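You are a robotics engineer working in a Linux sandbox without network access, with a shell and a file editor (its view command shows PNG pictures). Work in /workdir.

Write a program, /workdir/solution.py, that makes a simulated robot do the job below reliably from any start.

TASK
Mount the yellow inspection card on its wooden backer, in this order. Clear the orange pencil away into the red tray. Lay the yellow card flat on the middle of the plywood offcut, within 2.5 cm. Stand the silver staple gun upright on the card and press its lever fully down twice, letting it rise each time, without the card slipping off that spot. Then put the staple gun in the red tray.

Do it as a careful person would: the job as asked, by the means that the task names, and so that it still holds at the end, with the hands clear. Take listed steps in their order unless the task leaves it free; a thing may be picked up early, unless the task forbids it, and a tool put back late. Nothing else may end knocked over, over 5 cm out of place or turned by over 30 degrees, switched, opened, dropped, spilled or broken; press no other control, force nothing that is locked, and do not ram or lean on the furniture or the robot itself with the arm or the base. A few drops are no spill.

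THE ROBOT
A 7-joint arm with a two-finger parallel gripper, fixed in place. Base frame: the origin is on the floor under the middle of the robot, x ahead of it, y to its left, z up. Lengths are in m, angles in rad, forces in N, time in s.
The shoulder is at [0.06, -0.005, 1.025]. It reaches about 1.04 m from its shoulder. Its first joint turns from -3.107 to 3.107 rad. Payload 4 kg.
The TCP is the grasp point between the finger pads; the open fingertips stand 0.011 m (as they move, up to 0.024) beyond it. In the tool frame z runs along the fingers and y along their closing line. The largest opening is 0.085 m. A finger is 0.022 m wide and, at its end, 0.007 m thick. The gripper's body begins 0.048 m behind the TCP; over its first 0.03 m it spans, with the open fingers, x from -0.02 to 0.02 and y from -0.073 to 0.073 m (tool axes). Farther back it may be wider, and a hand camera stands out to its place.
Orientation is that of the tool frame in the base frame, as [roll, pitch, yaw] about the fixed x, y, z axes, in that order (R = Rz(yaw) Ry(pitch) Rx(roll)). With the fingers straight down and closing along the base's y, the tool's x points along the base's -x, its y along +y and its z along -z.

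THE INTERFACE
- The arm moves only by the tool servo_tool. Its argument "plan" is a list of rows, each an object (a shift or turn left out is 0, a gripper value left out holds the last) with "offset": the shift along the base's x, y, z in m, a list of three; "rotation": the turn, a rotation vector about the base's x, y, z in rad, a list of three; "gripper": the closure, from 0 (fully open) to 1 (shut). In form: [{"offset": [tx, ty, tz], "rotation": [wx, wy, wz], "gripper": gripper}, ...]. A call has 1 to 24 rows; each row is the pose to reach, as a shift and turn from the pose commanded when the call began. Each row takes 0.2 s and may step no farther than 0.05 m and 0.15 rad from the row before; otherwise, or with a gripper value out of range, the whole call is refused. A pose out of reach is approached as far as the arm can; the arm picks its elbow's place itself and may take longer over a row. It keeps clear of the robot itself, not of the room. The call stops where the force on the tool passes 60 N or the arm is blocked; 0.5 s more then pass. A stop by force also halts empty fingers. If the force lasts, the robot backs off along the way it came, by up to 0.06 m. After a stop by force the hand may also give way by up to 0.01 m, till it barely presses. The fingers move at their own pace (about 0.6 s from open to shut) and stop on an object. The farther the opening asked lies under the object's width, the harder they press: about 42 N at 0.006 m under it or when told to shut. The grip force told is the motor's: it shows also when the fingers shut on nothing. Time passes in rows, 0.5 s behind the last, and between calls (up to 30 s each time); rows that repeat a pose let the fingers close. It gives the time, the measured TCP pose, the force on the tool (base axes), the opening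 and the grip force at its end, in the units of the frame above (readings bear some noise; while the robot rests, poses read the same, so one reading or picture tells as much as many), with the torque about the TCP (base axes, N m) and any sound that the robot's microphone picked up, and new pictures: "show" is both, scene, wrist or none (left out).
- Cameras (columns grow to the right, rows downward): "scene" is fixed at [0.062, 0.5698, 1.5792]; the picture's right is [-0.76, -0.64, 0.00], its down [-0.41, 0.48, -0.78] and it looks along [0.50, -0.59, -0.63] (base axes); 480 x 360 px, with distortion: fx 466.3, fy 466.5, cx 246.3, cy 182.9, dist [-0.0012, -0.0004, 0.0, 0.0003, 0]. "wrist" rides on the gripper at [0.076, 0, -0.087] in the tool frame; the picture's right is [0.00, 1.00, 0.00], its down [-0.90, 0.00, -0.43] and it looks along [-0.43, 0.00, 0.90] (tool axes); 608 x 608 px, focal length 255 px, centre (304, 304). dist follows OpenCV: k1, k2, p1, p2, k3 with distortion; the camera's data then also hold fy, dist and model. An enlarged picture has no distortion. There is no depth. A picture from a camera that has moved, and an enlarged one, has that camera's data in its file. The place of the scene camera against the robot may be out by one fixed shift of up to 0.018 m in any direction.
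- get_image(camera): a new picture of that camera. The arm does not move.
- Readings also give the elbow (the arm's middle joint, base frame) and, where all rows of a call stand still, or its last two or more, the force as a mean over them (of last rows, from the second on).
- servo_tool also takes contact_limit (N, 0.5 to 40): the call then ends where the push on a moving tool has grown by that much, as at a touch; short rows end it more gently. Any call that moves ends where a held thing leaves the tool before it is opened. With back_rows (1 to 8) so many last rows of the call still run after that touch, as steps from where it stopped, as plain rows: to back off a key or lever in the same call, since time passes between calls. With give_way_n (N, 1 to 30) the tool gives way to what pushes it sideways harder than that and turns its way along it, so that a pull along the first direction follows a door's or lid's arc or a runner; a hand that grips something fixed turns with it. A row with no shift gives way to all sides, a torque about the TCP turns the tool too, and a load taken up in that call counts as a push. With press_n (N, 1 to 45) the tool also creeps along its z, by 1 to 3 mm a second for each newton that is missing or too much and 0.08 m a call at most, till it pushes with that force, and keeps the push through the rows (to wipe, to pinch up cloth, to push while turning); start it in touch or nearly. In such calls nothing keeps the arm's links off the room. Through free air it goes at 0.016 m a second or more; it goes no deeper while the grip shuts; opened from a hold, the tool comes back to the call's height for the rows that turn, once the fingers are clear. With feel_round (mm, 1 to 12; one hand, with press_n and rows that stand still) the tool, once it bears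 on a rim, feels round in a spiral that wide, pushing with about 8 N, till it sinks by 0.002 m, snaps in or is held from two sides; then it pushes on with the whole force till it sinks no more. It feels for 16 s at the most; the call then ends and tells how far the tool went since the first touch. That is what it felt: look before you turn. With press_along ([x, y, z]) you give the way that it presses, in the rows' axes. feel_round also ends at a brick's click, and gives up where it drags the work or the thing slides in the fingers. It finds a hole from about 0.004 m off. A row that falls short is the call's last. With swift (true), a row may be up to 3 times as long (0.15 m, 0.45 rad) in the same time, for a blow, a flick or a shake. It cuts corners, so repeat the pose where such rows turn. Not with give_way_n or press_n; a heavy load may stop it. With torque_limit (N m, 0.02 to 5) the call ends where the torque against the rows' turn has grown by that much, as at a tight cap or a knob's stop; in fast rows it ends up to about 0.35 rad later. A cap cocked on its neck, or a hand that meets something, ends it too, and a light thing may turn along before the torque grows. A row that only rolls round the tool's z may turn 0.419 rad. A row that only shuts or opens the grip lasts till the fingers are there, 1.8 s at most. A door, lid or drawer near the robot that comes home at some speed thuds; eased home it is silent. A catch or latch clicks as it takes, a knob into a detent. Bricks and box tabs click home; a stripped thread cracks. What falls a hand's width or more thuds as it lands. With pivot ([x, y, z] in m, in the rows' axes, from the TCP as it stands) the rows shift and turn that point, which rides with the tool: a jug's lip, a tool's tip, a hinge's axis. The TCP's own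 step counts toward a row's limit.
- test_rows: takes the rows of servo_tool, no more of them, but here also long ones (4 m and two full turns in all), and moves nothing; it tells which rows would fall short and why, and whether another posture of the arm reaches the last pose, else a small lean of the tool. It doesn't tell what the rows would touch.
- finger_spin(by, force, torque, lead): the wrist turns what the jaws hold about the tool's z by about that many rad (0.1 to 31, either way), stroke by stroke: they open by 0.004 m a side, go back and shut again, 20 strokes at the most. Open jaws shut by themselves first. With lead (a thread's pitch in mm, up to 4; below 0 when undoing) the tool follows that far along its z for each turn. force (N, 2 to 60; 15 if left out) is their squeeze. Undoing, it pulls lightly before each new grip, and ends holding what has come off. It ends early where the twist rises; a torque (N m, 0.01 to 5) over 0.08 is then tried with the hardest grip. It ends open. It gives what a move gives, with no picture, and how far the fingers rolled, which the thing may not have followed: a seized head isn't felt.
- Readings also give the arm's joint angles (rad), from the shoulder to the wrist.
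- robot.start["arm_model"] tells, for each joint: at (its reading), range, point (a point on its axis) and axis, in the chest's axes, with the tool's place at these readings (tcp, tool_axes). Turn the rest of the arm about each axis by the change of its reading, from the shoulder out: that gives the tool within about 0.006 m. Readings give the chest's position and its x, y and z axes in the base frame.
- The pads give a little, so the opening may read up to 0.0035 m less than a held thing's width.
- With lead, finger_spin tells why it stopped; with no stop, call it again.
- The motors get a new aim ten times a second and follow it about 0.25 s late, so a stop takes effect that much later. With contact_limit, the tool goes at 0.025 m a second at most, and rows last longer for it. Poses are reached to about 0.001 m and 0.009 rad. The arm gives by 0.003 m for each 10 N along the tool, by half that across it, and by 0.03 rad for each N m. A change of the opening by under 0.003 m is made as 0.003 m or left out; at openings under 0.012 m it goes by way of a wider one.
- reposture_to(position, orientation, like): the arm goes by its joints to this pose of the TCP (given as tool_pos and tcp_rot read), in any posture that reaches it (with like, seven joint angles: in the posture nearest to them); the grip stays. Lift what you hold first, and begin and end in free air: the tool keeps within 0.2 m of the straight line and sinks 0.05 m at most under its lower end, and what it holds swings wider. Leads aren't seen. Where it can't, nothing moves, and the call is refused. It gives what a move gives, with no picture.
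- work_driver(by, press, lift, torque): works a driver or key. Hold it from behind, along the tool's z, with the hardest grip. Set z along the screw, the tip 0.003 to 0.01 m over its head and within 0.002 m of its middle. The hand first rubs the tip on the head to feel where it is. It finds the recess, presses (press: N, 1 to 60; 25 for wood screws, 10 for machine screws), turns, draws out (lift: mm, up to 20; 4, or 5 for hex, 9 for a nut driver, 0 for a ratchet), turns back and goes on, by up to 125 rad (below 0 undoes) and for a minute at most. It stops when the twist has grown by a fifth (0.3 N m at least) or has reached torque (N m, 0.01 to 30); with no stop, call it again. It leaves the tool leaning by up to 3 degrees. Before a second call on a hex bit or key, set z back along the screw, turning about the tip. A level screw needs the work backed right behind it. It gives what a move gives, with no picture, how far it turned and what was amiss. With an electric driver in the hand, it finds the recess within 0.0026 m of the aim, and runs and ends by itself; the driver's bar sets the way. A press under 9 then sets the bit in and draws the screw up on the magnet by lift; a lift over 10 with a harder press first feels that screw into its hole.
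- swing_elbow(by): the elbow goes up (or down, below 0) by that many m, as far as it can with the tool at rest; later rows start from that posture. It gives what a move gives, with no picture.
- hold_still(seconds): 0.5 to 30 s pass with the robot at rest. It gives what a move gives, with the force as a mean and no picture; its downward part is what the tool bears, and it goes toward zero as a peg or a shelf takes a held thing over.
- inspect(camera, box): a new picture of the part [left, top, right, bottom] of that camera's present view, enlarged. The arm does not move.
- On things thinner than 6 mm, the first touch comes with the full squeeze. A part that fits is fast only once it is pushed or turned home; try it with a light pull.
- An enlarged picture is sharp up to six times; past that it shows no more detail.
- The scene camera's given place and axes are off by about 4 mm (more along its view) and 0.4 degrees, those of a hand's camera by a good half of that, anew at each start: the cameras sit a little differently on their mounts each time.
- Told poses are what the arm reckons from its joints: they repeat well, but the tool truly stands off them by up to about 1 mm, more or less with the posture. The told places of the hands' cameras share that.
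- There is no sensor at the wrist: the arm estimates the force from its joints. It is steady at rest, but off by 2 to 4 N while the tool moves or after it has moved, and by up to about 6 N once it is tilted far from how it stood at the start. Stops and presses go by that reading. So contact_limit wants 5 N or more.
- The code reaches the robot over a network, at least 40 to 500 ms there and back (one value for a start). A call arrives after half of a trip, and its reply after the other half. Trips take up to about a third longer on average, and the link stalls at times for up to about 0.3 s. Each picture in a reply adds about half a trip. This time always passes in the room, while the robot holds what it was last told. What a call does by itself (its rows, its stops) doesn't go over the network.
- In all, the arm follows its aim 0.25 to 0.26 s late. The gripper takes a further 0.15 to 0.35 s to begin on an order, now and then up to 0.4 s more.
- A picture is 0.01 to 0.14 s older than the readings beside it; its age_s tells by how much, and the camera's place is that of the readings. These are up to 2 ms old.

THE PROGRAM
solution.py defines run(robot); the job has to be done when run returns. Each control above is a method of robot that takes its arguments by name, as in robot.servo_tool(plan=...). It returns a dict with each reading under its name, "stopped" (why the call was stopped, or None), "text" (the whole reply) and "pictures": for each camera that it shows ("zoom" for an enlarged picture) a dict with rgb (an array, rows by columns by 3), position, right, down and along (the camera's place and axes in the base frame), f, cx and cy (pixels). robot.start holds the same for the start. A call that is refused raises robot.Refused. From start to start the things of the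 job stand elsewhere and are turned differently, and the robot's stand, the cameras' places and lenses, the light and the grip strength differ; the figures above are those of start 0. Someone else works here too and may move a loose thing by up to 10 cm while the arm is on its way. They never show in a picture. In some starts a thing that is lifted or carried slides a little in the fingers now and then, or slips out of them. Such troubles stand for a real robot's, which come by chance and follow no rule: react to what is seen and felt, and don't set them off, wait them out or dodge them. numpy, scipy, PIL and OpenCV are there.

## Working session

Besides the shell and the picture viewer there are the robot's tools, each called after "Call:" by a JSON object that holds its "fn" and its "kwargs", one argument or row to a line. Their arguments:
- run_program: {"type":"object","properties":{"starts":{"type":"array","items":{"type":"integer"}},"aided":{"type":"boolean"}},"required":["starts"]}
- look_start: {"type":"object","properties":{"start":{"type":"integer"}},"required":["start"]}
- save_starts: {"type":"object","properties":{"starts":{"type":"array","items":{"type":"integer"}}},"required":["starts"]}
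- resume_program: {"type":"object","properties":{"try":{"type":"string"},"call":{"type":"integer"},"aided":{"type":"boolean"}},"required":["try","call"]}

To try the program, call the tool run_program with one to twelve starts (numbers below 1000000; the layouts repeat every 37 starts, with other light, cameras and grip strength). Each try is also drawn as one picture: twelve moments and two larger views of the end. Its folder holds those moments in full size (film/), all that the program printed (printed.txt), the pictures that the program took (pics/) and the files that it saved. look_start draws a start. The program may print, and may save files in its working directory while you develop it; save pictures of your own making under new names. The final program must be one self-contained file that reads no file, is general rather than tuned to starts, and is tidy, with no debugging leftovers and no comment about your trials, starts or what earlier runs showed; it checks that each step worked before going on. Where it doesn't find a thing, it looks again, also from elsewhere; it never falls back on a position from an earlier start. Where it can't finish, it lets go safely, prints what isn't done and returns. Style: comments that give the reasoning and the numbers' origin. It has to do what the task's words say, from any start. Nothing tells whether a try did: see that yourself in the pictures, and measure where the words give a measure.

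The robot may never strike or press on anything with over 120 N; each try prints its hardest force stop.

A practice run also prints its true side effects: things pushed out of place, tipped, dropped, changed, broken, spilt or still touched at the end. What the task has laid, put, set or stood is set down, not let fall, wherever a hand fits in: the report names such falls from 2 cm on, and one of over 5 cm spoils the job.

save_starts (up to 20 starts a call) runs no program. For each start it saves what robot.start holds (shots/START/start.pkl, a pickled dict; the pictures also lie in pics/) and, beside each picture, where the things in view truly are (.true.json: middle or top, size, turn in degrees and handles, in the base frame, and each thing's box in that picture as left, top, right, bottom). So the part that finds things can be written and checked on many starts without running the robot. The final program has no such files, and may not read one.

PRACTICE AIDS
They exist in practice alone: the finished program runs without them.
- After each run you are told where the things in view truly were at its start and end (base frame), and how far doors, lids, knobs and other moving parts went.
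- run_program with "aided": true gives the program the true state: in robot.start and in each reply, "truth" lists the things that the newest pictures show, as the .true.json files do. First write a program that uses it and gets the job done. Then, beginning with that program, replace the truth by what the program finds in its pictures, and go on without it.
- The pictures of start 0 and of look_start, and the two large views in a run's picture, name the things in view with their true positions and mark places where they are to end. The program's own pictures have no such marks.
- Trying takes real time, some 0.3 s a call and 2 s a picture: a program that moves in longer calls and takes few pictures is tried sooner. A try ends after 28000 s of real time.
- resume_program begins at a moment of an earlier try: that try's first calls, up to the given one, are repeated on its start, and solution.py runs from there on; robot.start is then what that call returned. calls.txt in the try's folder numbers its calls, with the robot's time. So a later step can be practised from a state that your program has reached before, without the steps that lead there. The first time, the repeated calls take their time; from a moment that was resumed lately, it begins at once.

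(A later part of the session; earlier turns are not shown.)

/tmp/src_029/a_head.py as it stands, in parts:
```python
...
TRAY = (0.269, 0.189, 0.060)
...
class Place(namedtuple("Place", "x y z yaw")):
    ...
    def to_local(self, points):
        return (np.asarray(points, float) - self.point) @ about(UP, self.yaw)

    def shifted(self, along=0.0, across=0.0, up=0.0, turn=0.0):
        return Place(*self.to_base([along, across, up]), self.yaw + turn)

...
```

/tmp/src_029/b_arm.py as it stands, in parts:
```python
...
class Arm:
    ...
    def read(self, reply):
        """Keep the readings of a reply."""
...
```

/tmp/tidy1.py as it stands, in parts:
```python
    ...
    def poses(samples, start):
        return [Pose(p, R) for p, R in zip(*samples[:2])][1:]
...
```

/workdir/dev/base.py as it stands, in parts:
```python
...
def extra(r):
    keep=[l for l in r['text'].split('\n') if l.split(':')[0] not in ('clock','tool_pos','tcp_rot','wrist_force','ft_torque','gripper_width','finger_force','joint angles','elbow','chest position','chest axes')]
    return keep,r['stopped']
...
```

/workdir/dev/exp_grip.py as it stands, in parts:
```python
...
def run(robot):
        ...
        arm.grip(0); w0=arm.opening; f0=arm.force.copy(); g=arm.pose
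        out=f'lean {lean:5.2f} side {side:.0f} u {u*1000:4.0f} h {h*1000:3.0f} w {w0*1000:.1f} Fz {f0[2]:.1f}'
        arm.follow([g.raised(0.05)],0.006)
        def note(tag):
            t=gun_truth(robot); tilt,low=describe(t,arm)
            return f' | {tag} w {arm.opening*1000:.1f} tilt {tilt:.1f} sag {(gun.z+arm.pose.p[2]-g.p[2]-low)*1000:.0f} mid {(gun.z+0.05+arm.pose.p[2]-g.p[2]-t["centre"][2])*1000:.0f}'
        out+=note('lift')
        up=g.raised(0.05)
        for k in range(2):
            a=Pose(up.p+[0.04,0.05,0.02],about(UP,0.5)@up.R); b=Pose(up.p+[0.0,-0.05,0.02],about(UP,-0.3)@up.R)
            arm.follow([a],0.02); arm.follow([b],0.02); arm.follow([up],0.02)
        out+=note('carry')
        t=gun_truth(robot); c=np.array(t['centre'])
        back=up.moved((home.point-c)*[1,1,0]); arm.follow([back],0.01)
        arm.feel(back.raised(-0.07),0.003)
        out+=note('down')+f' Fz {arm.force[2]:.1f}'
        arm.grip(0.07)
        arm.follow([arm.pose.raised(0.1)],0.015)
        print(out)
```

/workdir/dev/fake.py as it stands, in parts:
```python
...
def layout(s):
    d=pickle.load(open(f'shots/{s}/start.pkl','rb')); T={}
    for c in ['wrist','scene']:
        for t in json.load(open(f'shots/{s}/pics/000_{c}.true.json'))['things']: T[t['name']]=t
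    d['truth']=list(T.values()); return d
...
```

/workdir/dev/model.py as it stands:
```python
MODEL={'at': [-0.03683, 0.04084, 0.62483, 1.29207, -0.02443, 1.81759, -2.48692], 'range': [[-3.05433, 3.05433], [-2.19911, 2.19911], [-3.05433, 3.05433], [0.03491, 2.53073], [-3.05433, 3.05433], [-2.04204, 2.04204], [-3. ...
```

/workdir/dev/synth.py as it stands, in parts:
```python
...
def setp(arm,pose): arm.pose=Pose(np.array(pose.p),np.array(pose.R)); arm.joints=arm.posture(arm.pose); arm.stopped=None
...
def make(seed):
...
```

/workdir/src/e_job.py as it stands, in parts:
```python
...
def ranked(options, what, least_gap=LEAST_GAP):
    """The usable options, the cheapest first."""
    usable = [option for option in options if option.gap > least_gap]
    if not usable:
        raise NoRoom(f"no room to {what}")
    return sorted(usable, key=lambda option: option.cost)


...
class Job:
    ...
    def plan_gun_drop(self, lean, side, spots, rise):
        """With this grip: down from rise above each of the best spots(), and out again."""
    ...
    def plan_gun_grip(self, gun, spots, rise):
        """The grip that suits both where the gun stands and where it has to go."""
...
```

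```bash
cd /workdir; cat > dev/t_lean.py <<'E'
"""Best option per lean for both gun moves, in every real layout."""
import sys; args=sys.argv[1:]; sys.argv=sys.argv[:1]
exec(open('dev/synth.py').read())
for seed in eval(args[0]):
    job,txt=make(seed); T=job.things; T['card']=T['plywood'].shifted(up=0.018); T['pencil']=T['tray'].shifted(0,0.038*np.sign(T['tray'].to_local(np.array([5,0,0]))[1]),0.004)
    def table(spots,rise):
        try: o=job.plan_gun_grip(T['gun'],spots,rise)
        except NoRoom: return None,'none'
        best={}
        for x in o: best.setdefault(x.extra[0],x)
        return o[0],' '.join(f'{l:.2f}:{x.cost:.1f}/{x.gap*1000:.0f}' for l,x in best.items())
    o,t=table(job.spots_on_card,0.025); _print(seed,'G',t)
    d=ranked(job.plan_gun_drop(*o.extra,job.spots_on_card,0.025),'')[0]; T['gun']=d.extra; setp(job.arm,d.poses[0])
    o,t=table(job.spots_in_tray,TRAY[2]+0.015); _print(seed,'T',t,flush=True)
E
(python3 dev/t_lean.py 'range(3700,3719)' > /tmp/l1.txt &  python3 dev/t_lean.py 'range(3719,3737)' > /tmp/l2.txt; wait); cat /tmp/l1.txt /tmp/l2.txt
```

```text
3700 G 0.25:0.2/36 0.10:0.2/40 0.40:0.3/44 0.00:0.3/34 0.55:0.3/52 -0.12:0.5/23 -0.25:1.1/16 -0.35:1.9/10
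3700 T 0.10:4.6/4 0.00:4.8/3 0.25:5.0/7 -0.12:5.6/1 -0.25:6.2/1 0.40:6.6/-1 -0.35:6.6/1 0.55:7.0/-1
3701 G 0.00:0.2/35 0.10:0.2/21 -0.12:0.5/45 -0.25:0.7/54 -0.35:0.9/54 0.25:2.3/2 0.40:6.1/-12
3701 T 0.40:1.2/21 0.55:1.2/20 0.25:1.5/14 0.10:1.7/15 0.00:2.0/15 -0.12:2.4/14 -0.25:2.7/19 -0.35:2.8/17
3702 G 0.25:0.2/44 0.40:0.2/47 0.10:0.2/35 0.55:0.2/50 0.00:0.3/34 -0.12:0.5/34 -0.25:0.8/35 -0.35:1.0/35
3702 T 0.10:0.6/28 0.00:0.7/28 0.25:0.9/22 -0.12:1.0/28 0.55:1.1/21 0.40:1.1/22 -0.25:1.2/20 -0.35:1.3/23
3703 G -0.25:0.9/18 -0.35:1.0/23 -0.12:1.4/10 0.00:3.8/-6 0.40:6.6/-12
3703 T 0.10:0.5/23 0.00:0.6/24 0.25:0.8/22 -0.12:0.8/26 0.40:1.1/22 -0.25:1.1/28 0.55:1.1/21 -0.35:1.3/28
3704 G 0.10:0.4/28 0.25:0.4/42 0.40:0.5/54 0.55:0.6/54 0.00:0.8/16
3704 T 0.55:3.0/7 0.40:3.4/5 0.25:4.7/2 0.10:5.4/0 0.00:5.9/-1 -0.35:6.7/-0 -0.25:7.1/-1 -0.12:7.5/-3
3705 G -0.35:5.3/-6 0.40:5.6/-9 -0.25:5.7/-9
3705 T 0.00:0.9/23 0.25:1.0/24 0.40:1.2/28 0.55:1.2/28 0.10:1.4/28 -0.35:1.5/22 -0.25:2.0/16 -0.12:2.4/16
3706 G 0.25:0.1/51 0.40:0.2/53 0.10:0.2/45 0.00:0.2/45 0.55:0.2/54 -0.12:0.5/45 -0.25:0.8/45 -0.35:1.0/43
3706 T 0.10:0.8/23 0.25:0.8/22 0.40:1.0/22 -0.25:1.1/28 0.55:1.1/21 -0.35:1.3/28 -0.12:1.3/16 0.00:1.7/12
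3707 G 0.25:0.2/52 0.40:0.2/52 0.10:0.2/52 0.55:0.3/52 0.00:0.3/52 -0.12:0.5/52 -0.25:0.8/35 -0.35:1.0/24
3707 T 0.10:0.8/23 0.25:0.9/23 0.40:1.0/23 0.00:1.2/16 -0.25:1.4/26 -0.35:1.6/26 -0.12:1.6/18 0.55:1.6/23
3708 G -0.35:2.3/7 -0.25:2.7/4 -0.12:3.0/1 0.10:3.5/-3 0.00:3.7/-4 0.40:4.2/-7 0.55:4.3/-8 0.25:4.3/-8
3708 T 0.25:0.4/22 0.10:0.5/23 0.00:0.5/24 -0.12:0.8/26 -0.25:1.0/28 0.55:1.0/21 0.40:1.1/22 -0.35:1.2/28
3709 G 0.00:0.5/28 -0.12:0.7/29 -0.25:0.9/40 -0.35:1.1/50 0.10:1.9/5 0.40:6.3/-12
3709 T 0.10:0.6/20 0.00:0.7/20 0.25:0.8/20 0.40:1.0/20 -0.12:1.1/20 0.55:1.2/20 -0.25:1.4/20 -0.35:1.6/20
3710 G 0.10:0.1/27 0.00:0.2/40 0.25:0.3/22 0.40:0.4/27 -0.12:0.5/48 -0.25:0.7/53 0.55:0.7/29 -0.35:0.9/54
3710 T 0.10:2.7/8 0.25:2.7/9 0.55:2.7/9 0.00:3.0/8 0.40:3.2/7 -0.12:3.3/7 -0.25:3.7/7 -0.35:4.0/7
3711 G 0.25:0.2/55 0.40:0.2/55 0.10:0.3/55 0.00:0.3/46 -0.12:0.6/26 0.55:0.7/55 -0.25:0.9/23 -0.35:1.0/29
3711 T 0.10:0.7/17 0.00:0.8/18 -0.12:0.9/20 0.25:1.0/16 0.55:1.0/21 -0.25:1.1/23 0.40:1.2/20 -0.35:1.3/23
3712 G 0.25:0.3/54 0.10:0.3/54 0.40:0.3/54 0.00:0.4/54 0.55:0.4/54 -0.12:0.6/54 -0.25:0.9/54 -0.35:1.0/54
3712 T 0.10:4.1/6 0.00:4.1/4 0.25:4.2/4 0.40:4.3/4 0.55:4.4/4 -0.12:4.7/4 -0.25:5.0/4 -0.35:5.1/4
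3713 G 0.25:0.1/44 0.40:0.2/48 0.10:0.2/35 0.55:0.2/51 0.00:0.3/35 -0.12:0.5/35 -0.25:0.8/35 -0.35:1.0/33
3713 T 0.00:0.6/23 0.10:0.8/23 0.25:0.8/22 -0.12:0.8/23 0.40:1.0/22 0.55:1.1/21 -0.25:1.1/23 -0.35:1.3/23
3714 G 0.10:0.1/29 0.00:0.2/37 0.25:0.3/17 -0.12:0.4/48 -0.25:0.7/54 0.40:0.7/12 0.55:0.8/20 -0.35:0.9/54
3714 T 0.55:7.8/-4 0.40:8.2/-5 0.00:8.5/-2 0.25:8.6/-6 0.10:8.6/-5 -0.12:9.6/-5 -0.25:10.1/-8 -0.35:10.1/-7
3715 G 0.00:0.5/17 -0.12:0.5/22 -0.25:0.7/34 -0.35:0.9/47 0.10:1.9/3 0.25:4.7/-7 0.40:4.7/-6 0.55:5.3/-8
3715 T 0.10:0.6/23 0.00:0.6/23 0.25:0.7/22 0.40:0.9/22 -0.12:1.0/25 0.55:1.2/21 -0.25:1.2/24 -0.35:1.4/24
3716 G 0.25:0.3/28 0.40:0.4/33 0.10:0.4/21 0.55:0.4/34 0.00:0.7/18 -0.12:1.8/8 -0.25:2.9/2 -0.35:3.4/1
3716 T 0.00:0.6/23 0.10:0.6/23 0.25:0.7/22 0.40:0.9/22 -0.12:1.0/23 0.55:1.1/21 -0.25:1.3/23 -0.35:1.5/23
3717 G 0.25:0.2/53 0.10:0.2/53 0.40:0.2/55 0.55:0.2/55 0.00:0.2/54 -0.12:0.5/55 -0.25:0.8/55 -0.35:1.0/55
3717 T 0.00:0.5/24 0.10:0.6/25 0.25:0.7/22 0.40:0.9/22 0.55:1.1/21 -0.25:1.2/28 -0.35:1.4/28 -0.12:1.6/16
3718 G 0.00:0.2/27 -0.12:0.4/48 -0.25:0.7/54 -0.35:0.9/54 0.10:1.2/8 0.55:1.5/8 0.40:3.3/-4 0.25:4.0/-8
3718 T 0.55:1.1/21 0.40:1.1/22 0.25:1.1/22 0.10:1.2/23 0.00:1.6/21 -0.35:2.0/16 -0.12:2.4/16 -0.25:2.5/14
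3719 G 0.25:0.1/33 0.40:0.2/33 0.10:0.3/34 0.00:0.4/24 0.55:0.5/33 -0.12:0.6/20 -0.25:0.8/22 -0.35:1.0/23
3719 T 0.00:0.6/23 0.10:0.6/19 0.25:0.8/22 -0.12:0.8/23 0.40:1.0/22 -0.25:1.1/23 0.55:1.2/21 -0.35:1.3/23
3720 G 0.25:0.2/55 0.40:0.2/55 0.10:0.2/55 0.55:0.3/55 0.00:0.3/48 -0.12:0.5/50 -0.25:0.8/53 -0.35:1.0/55
3720 T 0.10:0.4/23 0.00:0.5/24 0.25:0.7/22 -0.12:0.8/26 -0.25:1.0/28 0.55:1.0/21 0.40:1.1/22 -0.35:1.2/28
3721 G 0.10:0.3/31 0.25:0.3/37 0.00:0.3/28 0.40:0.5/40 0.55:1.0/45
3721 T 0.25:0.3/22 0.10:0.4/23 0.40:0.4/22 0.55:0.4/21 0.00:0.6/23 -0.12:1.1/20 -0.25:1.9/27 -0.35:2.2/27
3722 G 0.25:0.2/29 0.10:0.2/30 0.00:0.2/31 0.40:0.2/33 0.55:0.3/39 -0.12:0.5/32 -0.25:0.7/46 -0.35:0.9/51
3722 T 0.55:2.0/14 0.40:2.1/13 0.25:2.1/12 0.10:2.2/12 0.00:2.4/11 -0.12:2.7/10 -0.25:2.8/11 -0.35:2.8/12
3723 G 0.25:0.2/54 0.10:0.2/54 0.00:0.3/54 0.40:0.3/54 0.55:0.4/54 -0.12:0.5/49 -0.25:0.8/51 -0.35:1.0/54
3723 T 0.10:7.9/-1 0.00:7.9/-3 -0.12:8.7/-5 0.25:8.8/-6 0.40:9.0/-6 0.55:9.3/-6 -0.25:9.3/-6 -0.35:9.6/-6
3724 G 0.25:0.2/55 0.40:0.2/55 0.10:0.2/55 0.55:0.3/55 0.00:0.3/55 -0.12:0.6/55 -0.25:0.8/55 -0.35:1.0/52
3724 T 0.10:0.6/23 0.00:0.6/24 0.25:0.8/22 -0.12:0.8/26 0.40:1.0/22 -0.25:1.1/28 0.55:1.1/21 -0.35:1.3/28
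3725 G 0.25:0.1/33 0.40:0.2/32 0.10:0.2/33 0.55:0.2/32 0.00:0.3/36 -0.12:0.5/28 -0.25:0.9/26 -0.35:1.2/19
3725 T 0.00:0.5/24 -0.12:0.8/26 0.10:0.8/23 0.25:0.9/22 -0.25:1.0/28 0.40:1.1/22 0.55:1.2/19 -0.35:1.2/28
3726 G 0.25:0.2/51 0.40:0.2/53 0.10:0.2/45 0.55:0.2/54 0.00:0.3/45 -0.12:0.5/45 -0.25:0.8/45 -0.35:1.0/43
3726 T 0.10:0.7/24 0.00:0.7/25 0.25:0.8/22 -0.12:1.0/26 0.40:1.0/22 0.55:1.1/21 -0.25:1.2/21 -0.35:1.3/23
3727 G 0.25:0.1/44 0.40:0.2/48 0.10:0.2/35 0.00:0.2/35 0.55:0.2/51 -0.12:0.5/35 -0.25:0.8/35 -0.35:1.0/33
3727 T 0.10:0.5/23 0.00:0.6/24 -0.12:0.8/26 0.25:0.8/22 0.40:1.0/22 -0.25:1.1/28 0.55:1.1/21 -0.35:1.3/28
3728 G 0.25:0.2/54 0.40:0.2/54 0.10:0.2/54 0.55:0.3/54 0.00:0.3/54 -0.12:0.6/54 -0.25:0.8/51 -0.35:1.0/41
3728 T 0.25:0.8/22 0.10:0.8/22 0.00:0.8/22 0.40:1.0/22 -0.12:1.0/26 0.55:1.2/21 -0.25:1.2/21 -0.35:1.4/25
3729 G 0.25:0.2/54 0.40:0.2/54 0.10:0.2/54 0.55:0.2/54 0.00:0.3/54 -0.12:0.5/35 -0.25:0.8/25 -0.35:1.0/24
3729 T -0.12:4.6/4 0.10:4.6/4 -0.25:4.7/4 0.25:4.8/3 -0.35:5.1/4 0.40:5.2/3 0.55:5.5/2 0.00:6.1/1
3730 G 0.25:0.4/54 0.10:0.4/54 0.40:0.5/54 0.55:0.5/54 0.00:0.5/54 -0.12:0.8/54 -0.25:1.0/54 -0.35:1.2/54
3730 T 0.55:2.8/10 0.40:2.9/9 0.25:3.1/7 0.10:3.6/6 -0.35:4.5/6 -0.25:4.6/5 0.00:6.0/-4 -0.12:6.2/1
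3731 G 0.55:0.6/17 0.40:0.7/15 0.25:0.9/12 0.10:1.1/10 0.00:1.3/10 -0.12:1.4/11 -0.25:1.7/12 -0.35:2.2/8
3731 T 0.25:1.2/18 0.40:1.3/19 0.55:1.4/20 0.10:1.6/16 -0.25:1.9/15 -0.35:2.0/16 -0.12:3.6/5 0.00:4.8/-6
3732 G 0.25:0.1/27 0.10:0.1/41 0.00:0.2/50 0.55:0.3/24 0.40:0.3/20 -0.12:0.4/54 -0.25:0.7/54 -0.35:0.9/54
3732 T 0.00:0.7/19 0.10:0.9/28 0.25:1.0/28 -0.12:1.0/19 0.40:1.1/28 0.55:1.2/28 -0.25:1.3/19 -0.35:1.5/19
3733 G -0.25:1.1/15 -0.35:1.2/17 -0.12:2.3/3 0.00:4.4/-8 0.40:4.4/-5 0.25:4.9/-9
3733 T 0.00:0.6/22 0.10:0.8/22 0.25:0.9/22 -0.12:0.9/22 0.40:1.1/22 -0.25:1.1/22 0.55:1.2/21 -0.35:1.3/22
3734 G -0.12:0.7/28 -0.25:1.0/41 -0.35:1.2/51 0.00:2.0/4 0.10:3.1/0 0.25:4.8/-5 0.40:7.4/-10
3734 T 0.00:0.6/22 0.10:0.8/22 -0.12:0.9/22 0.25:0.9/22 0.40:1.1/22 -0.25:1.1/22 0.55:1.2/21 -0.35:1.3/22
3735 G 0.25:0.2/26 0.40:0.2/42 0.00:0.3/30 0.10:0.3/20 -0.12:0.6/42 0.55:0.7/42 -0.25:0.8/52 -0.35:1.0/53
3735 T 0.00:0.5/24 0.10:0.7/17 -0.12:0.8/26 0.25:0.9/22 -0.25:1.0/28 0.55:1.0/21 0.40:1.1/22 -0.35:1.2/28
3736 G 0.25:0.2/39 0.10:0.2/24 0.40:0.3/55 0.55:0.3/55 0.00:0.4/38 -0.12:0.7/42 -0.25:0.9/30 -0.35:1.2/20
3736 T 0.55:1.7/16 0.40:2.2/9 0.25:4.9/-4 -0.35:9.6/-6 -0.25:11.1/-11
```

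```bash
cd /workdir; cat src/a_head.py src/b_arm.py dev/model.py dev/exp_grip.py > solution.py
cat >> solution.py <<'E'
TRIALS=[(0.4,0,0.01,0.075),(0.4,0,0.01,0.078),(0.4,0,0.005,0.078),(0.1,0,0.01,0.075),(0.1,0,0.005,0.076),(0,0,0.005,0.078),(0,0,0.015,0.075),
 (-0.12,0,0.01,0.0788),(-0.12,0,0.01,0.082),(-0.12,0,0.015,0.0788),(-0.25,0,0.01,0.083),(-0.25,0,0.01,0.079),(-0.25,0,0.02,0.083),(-0.35,0,0.01,0.0862),(-0.35,0,0.02,0.083),
 (0,0,0.005,0.10),(0,0,0.005,0.11),(-0.35,0,0.005,0.10),(-0.35,0,0.005,0.11),(0.4,0,0.005,0.105)]
E
python3 -m py_compile solution.py
```

```text
(no output)
```

Call:
{"fn": "resume_program", "kwargs": {
  "try": "038_start7041",
  "call": 176,
  "aided": true
}}

```text
start 7041: the program ran to its end; ended at 928 s after 441 calls; force stops 0; side effects: none; picture: runs/041_start7041/film.png
truly, at the start (base frame, m): carpenter pencil middle [0.42, -0.031, 0.902], turned -90.0 degrees; punch list tray top [0.517, 0.296, 0.884], turned 175.0 degrees; inspection placard middle [0.729, -0.147, 0.881], turned 0.0 degrees; plywood offcut middle [0.42, -0.019, 0.889], turned -112.0 degrees; staple gun middle [0.612, -0.079, 0.93], turned -81.0 degrees; staple gun lever middle [0.61, -0.069, 1.003], turned to -0.0 degrees (shut 0.0, open 17.0)
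truly, at the end (base frame, m): carpenter pencil middle [0.526, 0.264, 0.888], turned -5.0 degrees; punch list tray top [0.517, 0.296, 0.884], turned 175.0 degrees; inspection placard middle [0.421, -0.03, 0.899], turned 55.0 degrees; plywood offcut middle [0.422, -0.019, 0.889], turned -112.0 degrees; staple gun middle [0.432, -0.009, 0.951], turned -112.0 degrees; staple gun lever middle [0.436, 0.0, 1.024], turned to -0.0 degrees (shut 0.0, open 17.0); impact driver direction switch middle [0.744, 0.049, 1.126], turned to 0.0 degrees (shut 0.0, open 50.0); impact driver middle [0.748, 0.07, 1.028], turned 80.0 degrees; impact driver trigger middle [0.756, 0.116, 1.029], slid to -0.0 (shut 0.0, open 0.008); impact driver chuck middle [0.759, 0.134, 1.088], turned to -0.0 degrees (shut 0.0, open 360.0); punch list tray middle [0.517, 0.296, 0.91], turned 175.0 degrees; battery pack middle [0.75, 0.083, 0.909], turned 80.0 degrees; cordless drill chuck middle [0.822, 0.071, 1.088], turned to 0.0 degrees (shut 0.0, open 360.0); battery pack release button middle [0.76, 0.142, 0.921], turned to -0.0 degrees (shut 0.0, open 14.0); cordless drill trigger middle [0.837, 0.031, 1.029], slid to -0.0 (shut 0.0, open 0.008); cordless drill middle [0.852, -0.012, 1.028], turned 110.0 degrees
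truly, parts that move: staple gun lever turns from 0 (shut) to 17 (open) degrees: -0 at the start, -0 to -0 on the way, -0 at the end; impact driver direction switch turns from 0 (shut) to 50 (open) degrees: 0 at the start, 0 to 0 on the way, 0 at the end; impact driver chuck turns from 0 (shut) to 360 (open) degrees: -0 at the start, -0 to -0 on the way, -0 at the end; impact driver trigger slides from 0 (shut) to 8 (open) mm: -0 at the start, -0 to -0 on the way, -0 at the end; cordless drill chuck turns from 0 (shut) to 360 (open) degrees: 0 at the start, 0 to 0 on the way, 0 at the end; battery pack release button turns from 0 (shut) to 14 (open) degrees: -0 at the start, -0 to -0 on the way, -0 at the end; end cabinet top drawer slides from 0 (shut) to 400 (open) mm: 0 at the start, 0 to 0 on the way, 0 at the end; battery pack release button turns from 0 (shut) to 14 (open) degrees: -0 at the start, -0 to -0 on the way, -0 at the end
0 mid -0 | carry w 35.1 tilt -0.3 sag 1 mid 0 | down w 35.1 tilt 0.0 sag 0 mid 0 Fz -10.0
lean  0.00 side 0 u    5 h  78 w 35.1 Fz 0.6 | lift w 35.1 tilt 0.0 sag 0 mid 0 | carry w 35.1 tilt 0.3 sag 1 mid 1 | down w 34.8 tilt 0.0 sag 0 mid 0 Fz -8.5
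lean  0.00 side 0 u   15 h  75 w 35.7 Fz -1.8 | lift w 35.7 tilt -0.3 sag 1 mid -0 | carry w 35.7 tilt 0.3 sag 1 mid 1 | down w 35.7 tilt 0.0 sag 0 mid 0 Fz -6.8
lean -0.12 side 0 u   10 h  79 w 36.3 Fz -0.4 | lift w 36.3 tilt 0.0 sag 0 mid 0 | carry w 36.3 tilt 0.0 sag 1 mid 1 | down w 36.3 tilt 0.0 sag 0 mid 0 Fz -8.8
lean -0.12 side 0 u   10 h  82 w 33.9 Fz 0.3 | lift w 33.9 tilt 0.0 sag 1 mid 1 | carry w 33.9 tilt 0.0 sag 1 mid 1 | down w 33.9 tilt -0.3 sag 1 mid 1 Fz -5.0
lean -0.12 side 0 u   15 h  79 w 35.7 Fz 0.0 | lift w 35.7 tilt 0.0 sag 0 mid 0 | carry w 35.7 tilt -0.3 sag 1 mid 1 | down w 35.1 tilt 0.0 sag 0 mid 0 Fz -8.8
lean -0.25 side 0 u   10 h  83 w 37.2 Fz 0.9 | lift w 36.9 tilt 0.3 sag 0 mid 0 | carry w 36.9 tilt 1.6 sag 4 mid 1 | down w 36.3 tilt -0.6 sag 2 mid 1 Fz -7.9
lean -0.25 side 0 u   10 h  79 w 39.9 Fz 1.0 | lift w 39.9 tilt -0.3 sag 1 mid 0 | carry w 39.3 tilt -3.6 sag 7 mid 2 | down w 38.7 tilt -1.9 sag 5 mid 2 Fz -8.6
lean -0.25 side 0 u   20 h  83 w 34.5 Fz -0.3 | lift w 34.5 tilt 0.0 sag 1 mid 1 | carry w 34.5 tilt 0.0 sag 0 mid 0 | down w 34.5 tilt 0.0 sag 0 mid 0 Fz -5.1
lean -0.35 side 0 u   10 h  86 w 36.9 Fz 0.3 | lift w 36.9 tilt -1.3 sag 3 mid 1 | carry w 35.7 tilt -5.8 sag 12 mid 3 | down w 32.4 tilt 0.0 sag 6 mid 6 Fz -5.7
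lean -0.35 side 0 u   20 h  83 w 38.7 Fz -0.5 | lift w 38.7 tilt 0.0 sag 1 mid 1 | carry w 38.4 tilt 1.3 sag 3 mid 1 | down w 38.1 tilt -0.3 sag 2 mid 2 Fz -8.5
lean  0.00 side 0 u    5 h 100 w 31.5 Fz 0.3 | lift w 31.5 tilt 3.6 sag 6 mid 1 | carry w 31.5 tilt 5.8 sag 10 mid 1 | down w 31.5 tilt 0.0 sag 0 mid 0 Fz -10.1
lean  0.00 side 0 u    5 h 110 w 31.5 Fz 3.2 | lift w 31.5 tilt 2.9 sag 6 mid 1 | carry w 31.5 tilt 5.8 sag 11 mid 2 | down w 31.5 tilt 0.0 sag 0 mid 0 Fz -7.5
lean -0.35 side 0 u    5 h 100 w 31.5 Fz 0.2 | lift w 31.5 tilt 0.6 sag 1 mid 0 | carry w 31.5 tilt 2.9 sag 5 mid 1 | down w 31.5 tilt 0.0 sag 0 mid 0 Fz -6.5
lean -0.35 side 0 u    5 h 110 w 31.5 Fz 2.3 | lift w 31.5 tilt 3.6 sag 7 mid 1 | carry w 31.5 tilt 6.5 sag 12 mid 2 | down w 31.5 tilt 0.0 sag 1 mid 1 Fz -3.9
lean  0.40 side 0 u    5 h 105 w 31.5 Fz 1.3 | lift w 31.5 tilt -5.5 sag 9 mid -0 | carry w 31.5 tilt -7.8 sag 11 mid -1 | down w 31.5 tilt 0.0 sag 0 mid 0 Fz -5.5
```

```bash
cd /workdir; head -5 runs/041_start7041/printed.txt
```

```text
lean  0.40 side 0 u   10 h  75 w 36.9 Fz -0.5 | lift w 36.0 tilt 2.9 sag 8 mid 3 | carry w 35.1 tilt 6.8 sag 17 mid 6 | down w 35.1 tilt 6.5 sag 16 mid 6 Fz -6.7
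lean  0.40 side 0 u   10 h  78 w 33.9 Fz 0.2 | lift w 33.9 tilt -0.6 sag 2 mid 1 | carry w 33.9 tilt 2.9 sag 7 mid 2 | down w 33.9 tilt 1.6 sag 5 mid 2 Fz -6.9
lean  0.40 side 0 u    5 h  78 w 34.8 Fz -0.2 | lift w 34.8 tilt 0.3 sag 1 mid 1 | carry w 34.5 tilt -1.3 sag 3 mid 1 | down w 34.5 tilt 1.0 sag 2 mid 1 Fz -7.9
lean  0.10 side 0 u   10 h  75 w 34.8 Fz -1.5 | lift w 34.8 tilt 0.0 sag -0 mid -0 | carry w 34.8 tilt 0.0 sag 1 mid 1 | down w 34.8 tilt 0.0 sag 0 mid 0 Fz -8.6
lean  0.10 side 0 u    5 h  76 w 35.1 Fz 0.0 | lift w 35.1 tilt 0.0 sag -0 mid -0 | carry w 35.1 tilt -0.3 sag 1 mid 0 | down w 35.1 tilt 0.0 sag 0 mid 0 Fz -10.0
```

```bash
cd /workdir; cat src/a_head.py src/b_arm.py dev/model.py dev/exp_grip.py > solution.py
sed -i 's/for k in range(2):/for k in range(4):/' solution.py
cat >> solution.py <<'E'
TRIALS=[(l,0,0.011-0.03*l+du,0.074+0.018*abs(l-0.21)+dh) for l in (0.25,0.1,0,-0.12,0.4,-0.25,-0.35) for du,dh in ((0.004,0.003),(-0.004,0.003),(0.004,-0.001),(-0.004,-0.001))]
E
sed -i 's/^        print(out)/        print(out.replace(" side 0","").replace("tilt","t").replace("sag","s").replace("mid","m"))/' solution.py
python3 -m py_compile solution.py
```

```text
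(no output)
```

Call:
{"fn": "resume_program", "kwargs": {
  "try": "038_start7041",
  "call": 176,
  "aided": true
}}

```text
start 7041: the program ran to its end; ended at 1440 s after 786 calls; force stops 0; side effects: none; picture: runs/042_start7041/film.png
truly, at the start (base frame, m): carpenter pencil middle [0.42, -0.031, 0.902], turned -90.0 degrees; punch list tray top [0.517, 0.296, 0.884], turned 175.0 degrees; inspection placard middle [0.729, -0.147, 0.881], turned 0.0 degrees; plywood offcut middle [0.42, -0.019, 0.889], turned -112.0 degrees; staple gun middle [0.612, -0.079, 0.93], turned -81.0 degrees; staple gun lever middle [0.61, -0.069, 1.003], turned to -0.0 degrees (shut 0.0, open 17.0)
truly, at the end (base frame, m): carpenter pencil middle [0.526, 0.264, 0.888], turned -5.0 degrees; punch list tray top [0.517, 0.296, 0.884], turned 175.0 degrees; inspection placard middle [0.417, -0.019, 0.899], turned 58.0 degrees; plywood offcut middle [0.422, -0.019, 0.889], turned -112.0 degrees; staple gun middle [0.437, -0.005, 0.951], turned -114.0 degrees; staple gun lever middle [0.441, 0.004, 1.024], turned to -0.0 degrees (shut 0.0, open 17.0); impact driver direction switch middle [0.744, 0.049, 1.126], turned to 0.0 degrees (shut 0.0, open 50.0); impact driver middle [0.748, 0.07, 1.028], turned 80.0 degrees; impact driver trigger middle [0.756, 0.116, 1.029], slid to -0.0 (shut 0.0, open 0.008); impact driver chuck middle [0.759, 0.134, 1.088], turned to -0.0 degrees (shut 0.0, open 360.0); punch list tray middle [0.517, 0.296, 0.91], turned 175.0 degrees; battery pack middle [0.75, 0.083, 0.909], turned 80.0 degrees; cordless drill chuck middle [0.822, 0.071, 1.088], turned to 0.0 degrees (shut 0.0, open 360.0); battery pack release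 button middle [0.76, 0.142, 0.921], turned to -0.0 degrees (shut 0.0, open 14.0); cordless drill middle [0.852, -0.012, 1.028], turned 110.0 degrees; cordless drill direction switch middle [0.86, -0.033, 1.126], turned to -0.0 degrees (shut 0.0, open 50.0)
truly, parts that move: staple gun lever turns from 0 (shut) to 17 (open) degrees: -0 at the start, -0 to -0 on the way, -0 at the end; impact driver direction switch turns from 0 (shut) to 50 (open) degrees: 0 at the start, 0 to 0 on the way, 0 at the end; impact driver chuck turns from 0 (shut) to 360 (open) degrees: -0 at the start, -0 to -0 on the way, -0 at the end; impact driver trigger slides from 0 (shut) to 8 (open) mm: -0 at the start, -0 to -0 on the way, -0 at the end; cordless drill chuck turns from 0 (shut) to 360 (open) degrees: 0 at the start, 0 to 0 on the way, 0 at the end; battery pack release button turns from 0 (shut) to 14 (open) degrees: -0 at the start, -0 to -0 on the way, -0 at the end; cordless drill direction switch turns from 0 (shut) to 50 (open) degrees: -0 at the start, -0 to -0 on the way, -0 at the end; end cabinet top drawer slides from 0 (shut) to 400 (open) mm: 0 at the start, 0 to 0 on the way, 0 at the end
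81 w 33.3 Fz -0.3 | lift w 33.3 t -0.3 s 1 m 0 | carry w 32.7 t 0.0 s 1 m 1 | down w 32.7 t 0.0 s 1 m 1 Fz -8.5
lean  0.00 u   15 h  77 w 34.5 Fz 1.3 | lift w 34.5 t 0.0 s 0 m 0 | carry w 34.5 t 0.3 s 1 m 0 | down w 34.5 t 0.0 s 0 m 0 Fz -6.4
lean  0.00 u    7 h  77 w 35.1 Fz -0.1 | lift w 35.1 t 0.0 s 0 m 0 | carry w 35.1 t 0.0 s 1 m 1 | down w 35.1 t 0.0 s 0 m 0 Fz -6.9
lean -0.12 u   19 h  83 w 32.4 Fz -0.2 | lift w 32.4 t -0.3 s 1 m 0 | carry w 32.4 t 0.3 s 0 m 0 | down w 32.4 t 0.0 s 1 m 1 Fz -7.4
lean -0.12 u   11 h  83 w 33.6 Fz 0.3 | lift w 33.6 t -0.3 s 1 m -0 | carry w 33.6 t 0.3 s 1 m 1 | down w 33.6 t 0.0 s 0 m 0 Fz -7.5
lean -0.12 u   19 h  79 w 34.8 Fz 1.1 | lift w 34.8 t 0.0 s 0 m 0 | carry w 34.8 t 0.3 s 1 m 1 | down w 34.8 t 0.0 s 1 m 1 Fz -9.3
lean -0.12 u   11 h  79 w 36.3 Fz -0.1 | lift w 36.3 t 0.0 s 1 m 1 | carry w 36.3 t 0.3 s 1 m 1 | down w 36.0 t 0.0 s 1 m 1 Fz -7.8
lean  0.40 u    3 h  80 w 33.9 Fz -1.4 | lift w 33.9 t -0.3 s 1 m -0 | carry w 33.6 t 1.3 s 3 m 1 | down w 33.6 t -1.3 s 3 m 1 Fz -8.5
lean  0.40 u   -5 h  80 w 34.8 Fz -0.1 | lift w 34.8 t 0.0 s 1 m 1 | carry w 34.8 t 0.6 s 1 m 0 | down w 34.8 t 0.0 s 0 m 0 Fz -4.5
lean  0.40 u    3 h  76 w 37.2 Fz 1.9 | lift w 37.2 t -0.3 s 1 m 1 | carry w 36.0 t 4.9 s 12 m 5 | down w 35.7 t 3.2 s 9 m 4 Fz -9.2
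lean  0.40 u   -5 h  76 w 38.1 Fz 1.9 | lift w 34.8 t 1.6 s 8 m 5 | carry w 34.8 t 1.9 s 8 m 5 | down w 34.8 t -1.6 s 8 m 6 Fz -7.3
lean -0.25 u   22 h  85 w 33.3 Fz -0.9 | lift w 33.3 t 0.0 s 0 m 0 | carry w 33.3 t 0.3 s 0 m 0 | down w 33.3 t 0.0 s -0 m 0 Fz -5.1
lean -0.25 u   14 h  85 w 33.9 Fz 0.9 | lift w 33.9 t -0.3 s 1 m 1 | carry w 33.9 t -0.6 s 2 m 1 | down w 33.9 t -0.3 s 1 m 1 Fz -7.7
lean -0.25 u   22 h  81 w 36.0 Fz 0.8 | lift w 36.0 t 0.0 s 0 m 1 | carry w 36.0 t 0.0 s 0 m 0 | down w 36.0 t 0.0 s 0 m 0 Fz -5.3
lean -0.25 u   14 h  81 w 36.9 Fz 3.1 | lift w 36.9 t 0.0 s 0 m 0 | carry w 36.9 t -1.0 s 2 m 1 | down w 36.3 t 0.0 s 1 m 1 Fz -5.5
lean -0.35 u   26 h  87 w 33.9 Fz 0.8 | lift w 33.9 t -0.3 s 1 m -0 | carry w 33.6 t -0.6 s 2 m 1 | down w 33.6 t 0.0 s 0 m 0 Fz -5.4
lean -0.35 u   17 h  87 w 35.1 Fz 1.3 | lift w 35.1 t -0.3 s 1 m 0 | carry w 34.8 t 1.0 s 2 m 0 | down w 34.8 t -0.3 s 1 m 1 Fz -6.1
lean -0.35 u   26 h  83 w 37.5 Fz 2.0 | lift w 37.5 t -0.3 s 1 m 0 | carry w 37.2 t -0.6 s 2 m 1 | down w 37.2 t -0.3 s 1 m 1 Fz -8.0
lean -0.35 u   17 h  83 w 37.5 Fz 0.9 | lift w 37.5 t 0.0 s 1 m 1 | carry w 36.3 t -4.5 s 9 m 2 | down w 35.1 t -1.6 s 5 m 3 Fz -9.6
```

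```bash
cd /workdir; cut -d'|' -f1,3 runs/042_start7041/printed.txt
```

```text
lean  0.25 u    8 h  78 w 32.7 Fz -0.9 | carry w 32.7 t -0.3 s 1 m 0 
lean  0.25 u   -1 h  78 w 33.9 Fz 1.1 | carry w 33.9 t 0.0 s 0 m 0 
lean  0.25 u    8 h  74 w 35.7 Fz 0.2 | carry w 35.7 t 0.3 s 1 m 1 
lean  0.25 u   -1 h  74 w 37.2 Fz -1.6 | carry w 37.2 t 0.6 s 2 m 1 
lean  0.10 u   12 h  79 w 32.4 Fz -0.8 | carry w 32.4 t 0.3 s 1 m 1 
lean  0.10 u    4 h  79 w 33.6 Fz 0.4 | carry w 33.6 t -0.3 s 1 m 0 
lean  0.10 u   12 h  75 w 34.8 Fz 1.7 | carry w 34.5 t 0.3 s 1 m 1 
lean  0.10 u    4 h  75 w 35.7 Fz 1.0 | carry w 35.1 t 0.3 s 1 m 1 
lean  0.00 u   15 h  81 w 32.4 Fz 0.9 | carry w 32.1 t 0.0 s 0 m 0 
lean  0.00 u    7 h  81 w 33.3 Fz -0.3 | carry w 32.7 t 0.0 s 1 m 1 
lean  0.00 u   15 h  77 w 34.5 Fz 1.3 | carry w 34.5 t 0.3 s 1 m 0 
lean  0.00 u    7 h  77 w 35.1 Fz -0.1 | carry w 35.1 t 0.0 s 1 m 1 
lean -0.12 u   19 h  83 w 32.4 Fz -0.2 | carry w 32.4 t 0.3 s 0 m 0 
lean -0.12 u   11 h  83 w 33.6 Fz 0.3 | carry w 33.6 t 0.3 s 1 m 1 
lean -0.12 u   19 h  79 w 34.8 Fz 1.1 | carry w 34.8 t 0.3 s 1 m 1 
lean -0.12 u   11 h  79 w 36.3 Fz -0.1 | carry w 36.3 t 0.3 s 1 m 1 
lean  0.40 u    3 h  80 w 33.9 Fz -1.4 | carry w 33.6 t 1.3 s 3 m 1 
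lean  0.40 u   -5 h  80 w 34.8 Fz -0.1 | carry w 34.8 t 0.6 s 1 m 0 
lean  0.40 u    3 h  76 w 37.2 Fz 1.9 | carry w 36.0 t 4.9 s 12 m 5 
lean  0.40 u   -5 h  76 w 38.1 Fz 1.9 | carry w 34.8 t 1.9 s 8 m 5 
lean -0.25 u   22 h  85 w 33.3 Fz -0.9 | carry w 33.3 t 0.3 s 0 m 0 
lean -0.25 u   14 h  85 w 33.9 Fz 0.9 | carry w 33.9 t -0.6 s 2 m 1 
lean -0.25 u   22 h  81 w 36.0 Fz 0.8 | carry w 36.0 t 0.0 s 0 m 0 
lean -0.25 u   14 h  81 w 36.9 Fz 3.1 | carry w 36.9 t -1.0 s 2 m 1 
lean -0.35 u   26 h  87 w 33.9 Fz 0.8 | carry w 33.6 t -0.6 s 2 m 1 
lean -0.35 u   17 h  87 w 35.1 Fz 1.3 | carry w 34.8 t 1.0 s 2 m 0 
lean -0.35 u   26 h  83 w 37.5 Fz 2.0 | carry w 37.2 t -0.6 s 2 m 1 
lean -0.35 u   17 h  83 w 37.5 Fz 0.9 | carry w 36.3 t -4.5 s 9 m 2 
```

```bash
cd /workdir; grep -H -E "slid|slipped" runs/*/printed.txt | grep -v 7041 | cut -c1-160; echo; grep -h "set down dz" runs/03[0-4]*/log.txt runs/02[5-9]*/log.txt | awk '$6>0.02{printf "%.0f/%.1f ", $4*1000, $6*1000}'; echo;  grep -h "set down dz" runs/03[0-4]*/log.txt runs/02[5-9]*/log.txt | awk '$6<0.02{printf "%.0f/%.1f ", $4*1000, $6*1000}'; echo; cat runs/021_start240/printed.txt runs/022_start250/printed.txt | cut -c1-200; cat dev/exp_drop.py | head -60
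```

```text
runs/020_start231/printed.txt:Not done: sliding the card to the edge, nor what follows it.
runs/022_start250/printed.txt:Setback: the gun slid down in the fingers. Looking again.
runs/022_start251/printed.txt:Setback: the gun slid down in the fingers. Looking again.
runs/022_start252/printed.txt:Setback: the gun slid down in the fingers. Looking again.
runs/022_start253/printed.txt:Setback: the gun slipped out of the fingers. Looking again.

0/33.7 1/33.7 0/34.1 2/38.0 0/37.2 1/33.2 0/34.6 -0/35.3 0/36.0 1/34.5 0/35.6 1/34.6 0/39.9 1/33.3 0/33.7 19/35.3 0/38.3 1/34.0 1/34.0 1/33.2 0/33.7 -1/34.0 0/36.6 1/33.3 -1/35.6 1/33.8 0/33.7 2/37.6 -0/34.1 2/33.5 0/33.3 1/35.7 1/33.2 1/39.2 1/34.3 1/33.6 0/35.2 1/33.6 1/33.3 1/33.9 1/35.5 1/33.5 -0/34.0 1/33.7 -0/34.0 0/34.8 0/33.7 1/34.4 1/33.3 1/34.4 1/34.3 2/33.6 -0/33.6 1/33.9 0/34.0 1/35.7 -1/34.0 1/34.0 -0/33.5 1/34.1 -0/33.7 1/34.0 1/33.6 1/34.1 0/33.5 2/37.5 1/38.1 2/34.3 1/33.2 0/34.8 1/36.3 0/34.5 0/35.6 0/34.4 0/34.0 -0/34.0 1/34.4 -0/34.0 1/39.6 14/35.1 1/33.1 0/33.9 0/33.4 1/33.8 1/36.5 -0/33.8 1/33.4 1/35.7 1/33.6 0/35.3 -0/34.0 0/34.0 0/34.4 -1/36.8 1/34.0 0/34.5 18/35.6 0/34.8 -0/36.4 0/36.5 0/34.4 1/34.9 1/33.6 0/36.8 0/33.6 -0/35.6 1/35.6 -0/34.4 17/35.7 0/36.6 -0/33.7 1/34.7 1/33.9 0/34.6 1/33.3 -0/34.4 1/35.3 1/35.9 0/34.8 -1/33.9 2/38.1 
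-2/14.1 -21/14.0 0/13.9 -1/14.0 -0/14.1 -0/14.0 0/14.0 0/14.0 -1/14.0 -0/14.0 -2/14.1 -0/14.1 0/14.0 -10/14.1 0/14.0 -0/14.1 -0/14.0 -0/13.9 0/14.0 -0/14.1 -0/14.0 -0/14.0 -0/14.0 -2/13.9 0/14.0 -0/14.0 -1/13.9 -0/14.0 0/13.9 0/14.0 0/14.0 0/13.9 -2/13.9 -0/14.0 1/14.1 0/14.1 -0/14.0 0/14.0 -0/14.0 -1/14.0 0/14.0 -0/14.1 -0/14.1 -0/14.1 -0/14.0 -0/14.0 -0/14.0 -2/13.9 0/14.1 -0/14.1 0/14.0 -0/14.0 0/13.9 0/14.1 0/14.0 -2/14.1 -10/13.9 -0/14.0 -16/14.1 
Stopped, as the gun cannot be found. Not done: standing the staple gun on the card; pressing its lever twice; putting the staple gun in the tray.
Setback: the gun slid down in the fingers. Looking again.
Done.

# ---- dev experiments
import os
START=int(os.getcwd().split('start')[-1].split('_')[0]); DONE=[]; LEGS=[0]
_go=Job.go
def _g(self,poses,step=0.025):
    name,k=DROPS.get(START,('',0))
    _go(self,poses,step)
    if self.held and not DONE and step>0.02 and name==self.held.name+('2' if self.held.name=='gun' and self.presses>=2 else ''):
        LEGS[0]+=1
        if LEGS[0]<k: return
        DONE.append(1)
        pts=self.arm.pose.p+self.held.load@self.arm.pose.R.T
        log('PRINT DROP',self.held.name,'at',pts.mean(0),'lowest',float(pts[:,2].min()-0.88),'t',self.arm.clock,'w',self.arm.opening)
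        self.arm.grip(self.arm.opening+(0.07 if name=='card' else 0.006)); self.arm.grip(0.0); log('PRINT regrip',self.arm.opening)
Job.go=_g
_ns=Job.next_step; FAKE=[]
def _n(self):
    kind,arg=DROPS.get(START,('',0)); step=_ns(self)
    if not DONE and step:
        if kind=='lean' and step.part==2: return Step(1,('plywood','card'),self.push_card,1)
        if kind=='aside' and step.part==3: return Step(1,('card','gun'),self.aside,1)
    return step
Job.next_step=_n
def _pc(self):
    DONE.append(1); along,across=DROPS[START][1]; arm=self.arm
    ply=self.things['plywood']; card=self.things['card']
    # press on the trailing part of the card, which stays on the plywood longest
    slide=ply.to_base([along,across,0])-ply.point; left=1.0
    point=card.point+CARD[2]*UP-0.035*slide/np.linalg.norm(slide)
    R=downward(arm.bearing(point)); press=Pose(point-lowest_tip(R,0),R)
    self.travel(press.raised(0.09)); arm.grip(0); self.creep([press.raised(0.02)]); arm.feel(press.raised(-0.01))
    pd=dict(press_n=5,press_along=[0,0,-1]); arm.servo(np.zeros((3,3)),**pd)
    arm.servo([slide*min(i/18,1) for i in range(1,21)],**pd); arm.servo([0.004*i*UP for i in range(1,6)]); self.go([arm.pose.raised(0.07)])
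    log('PRINT pushed card by',slide)
Job.push_card=_pc
def _as(self):
    DONE.append(1); self.stand_gun_aside(); log('PRINT stood aside')
Job.aside=_as
```

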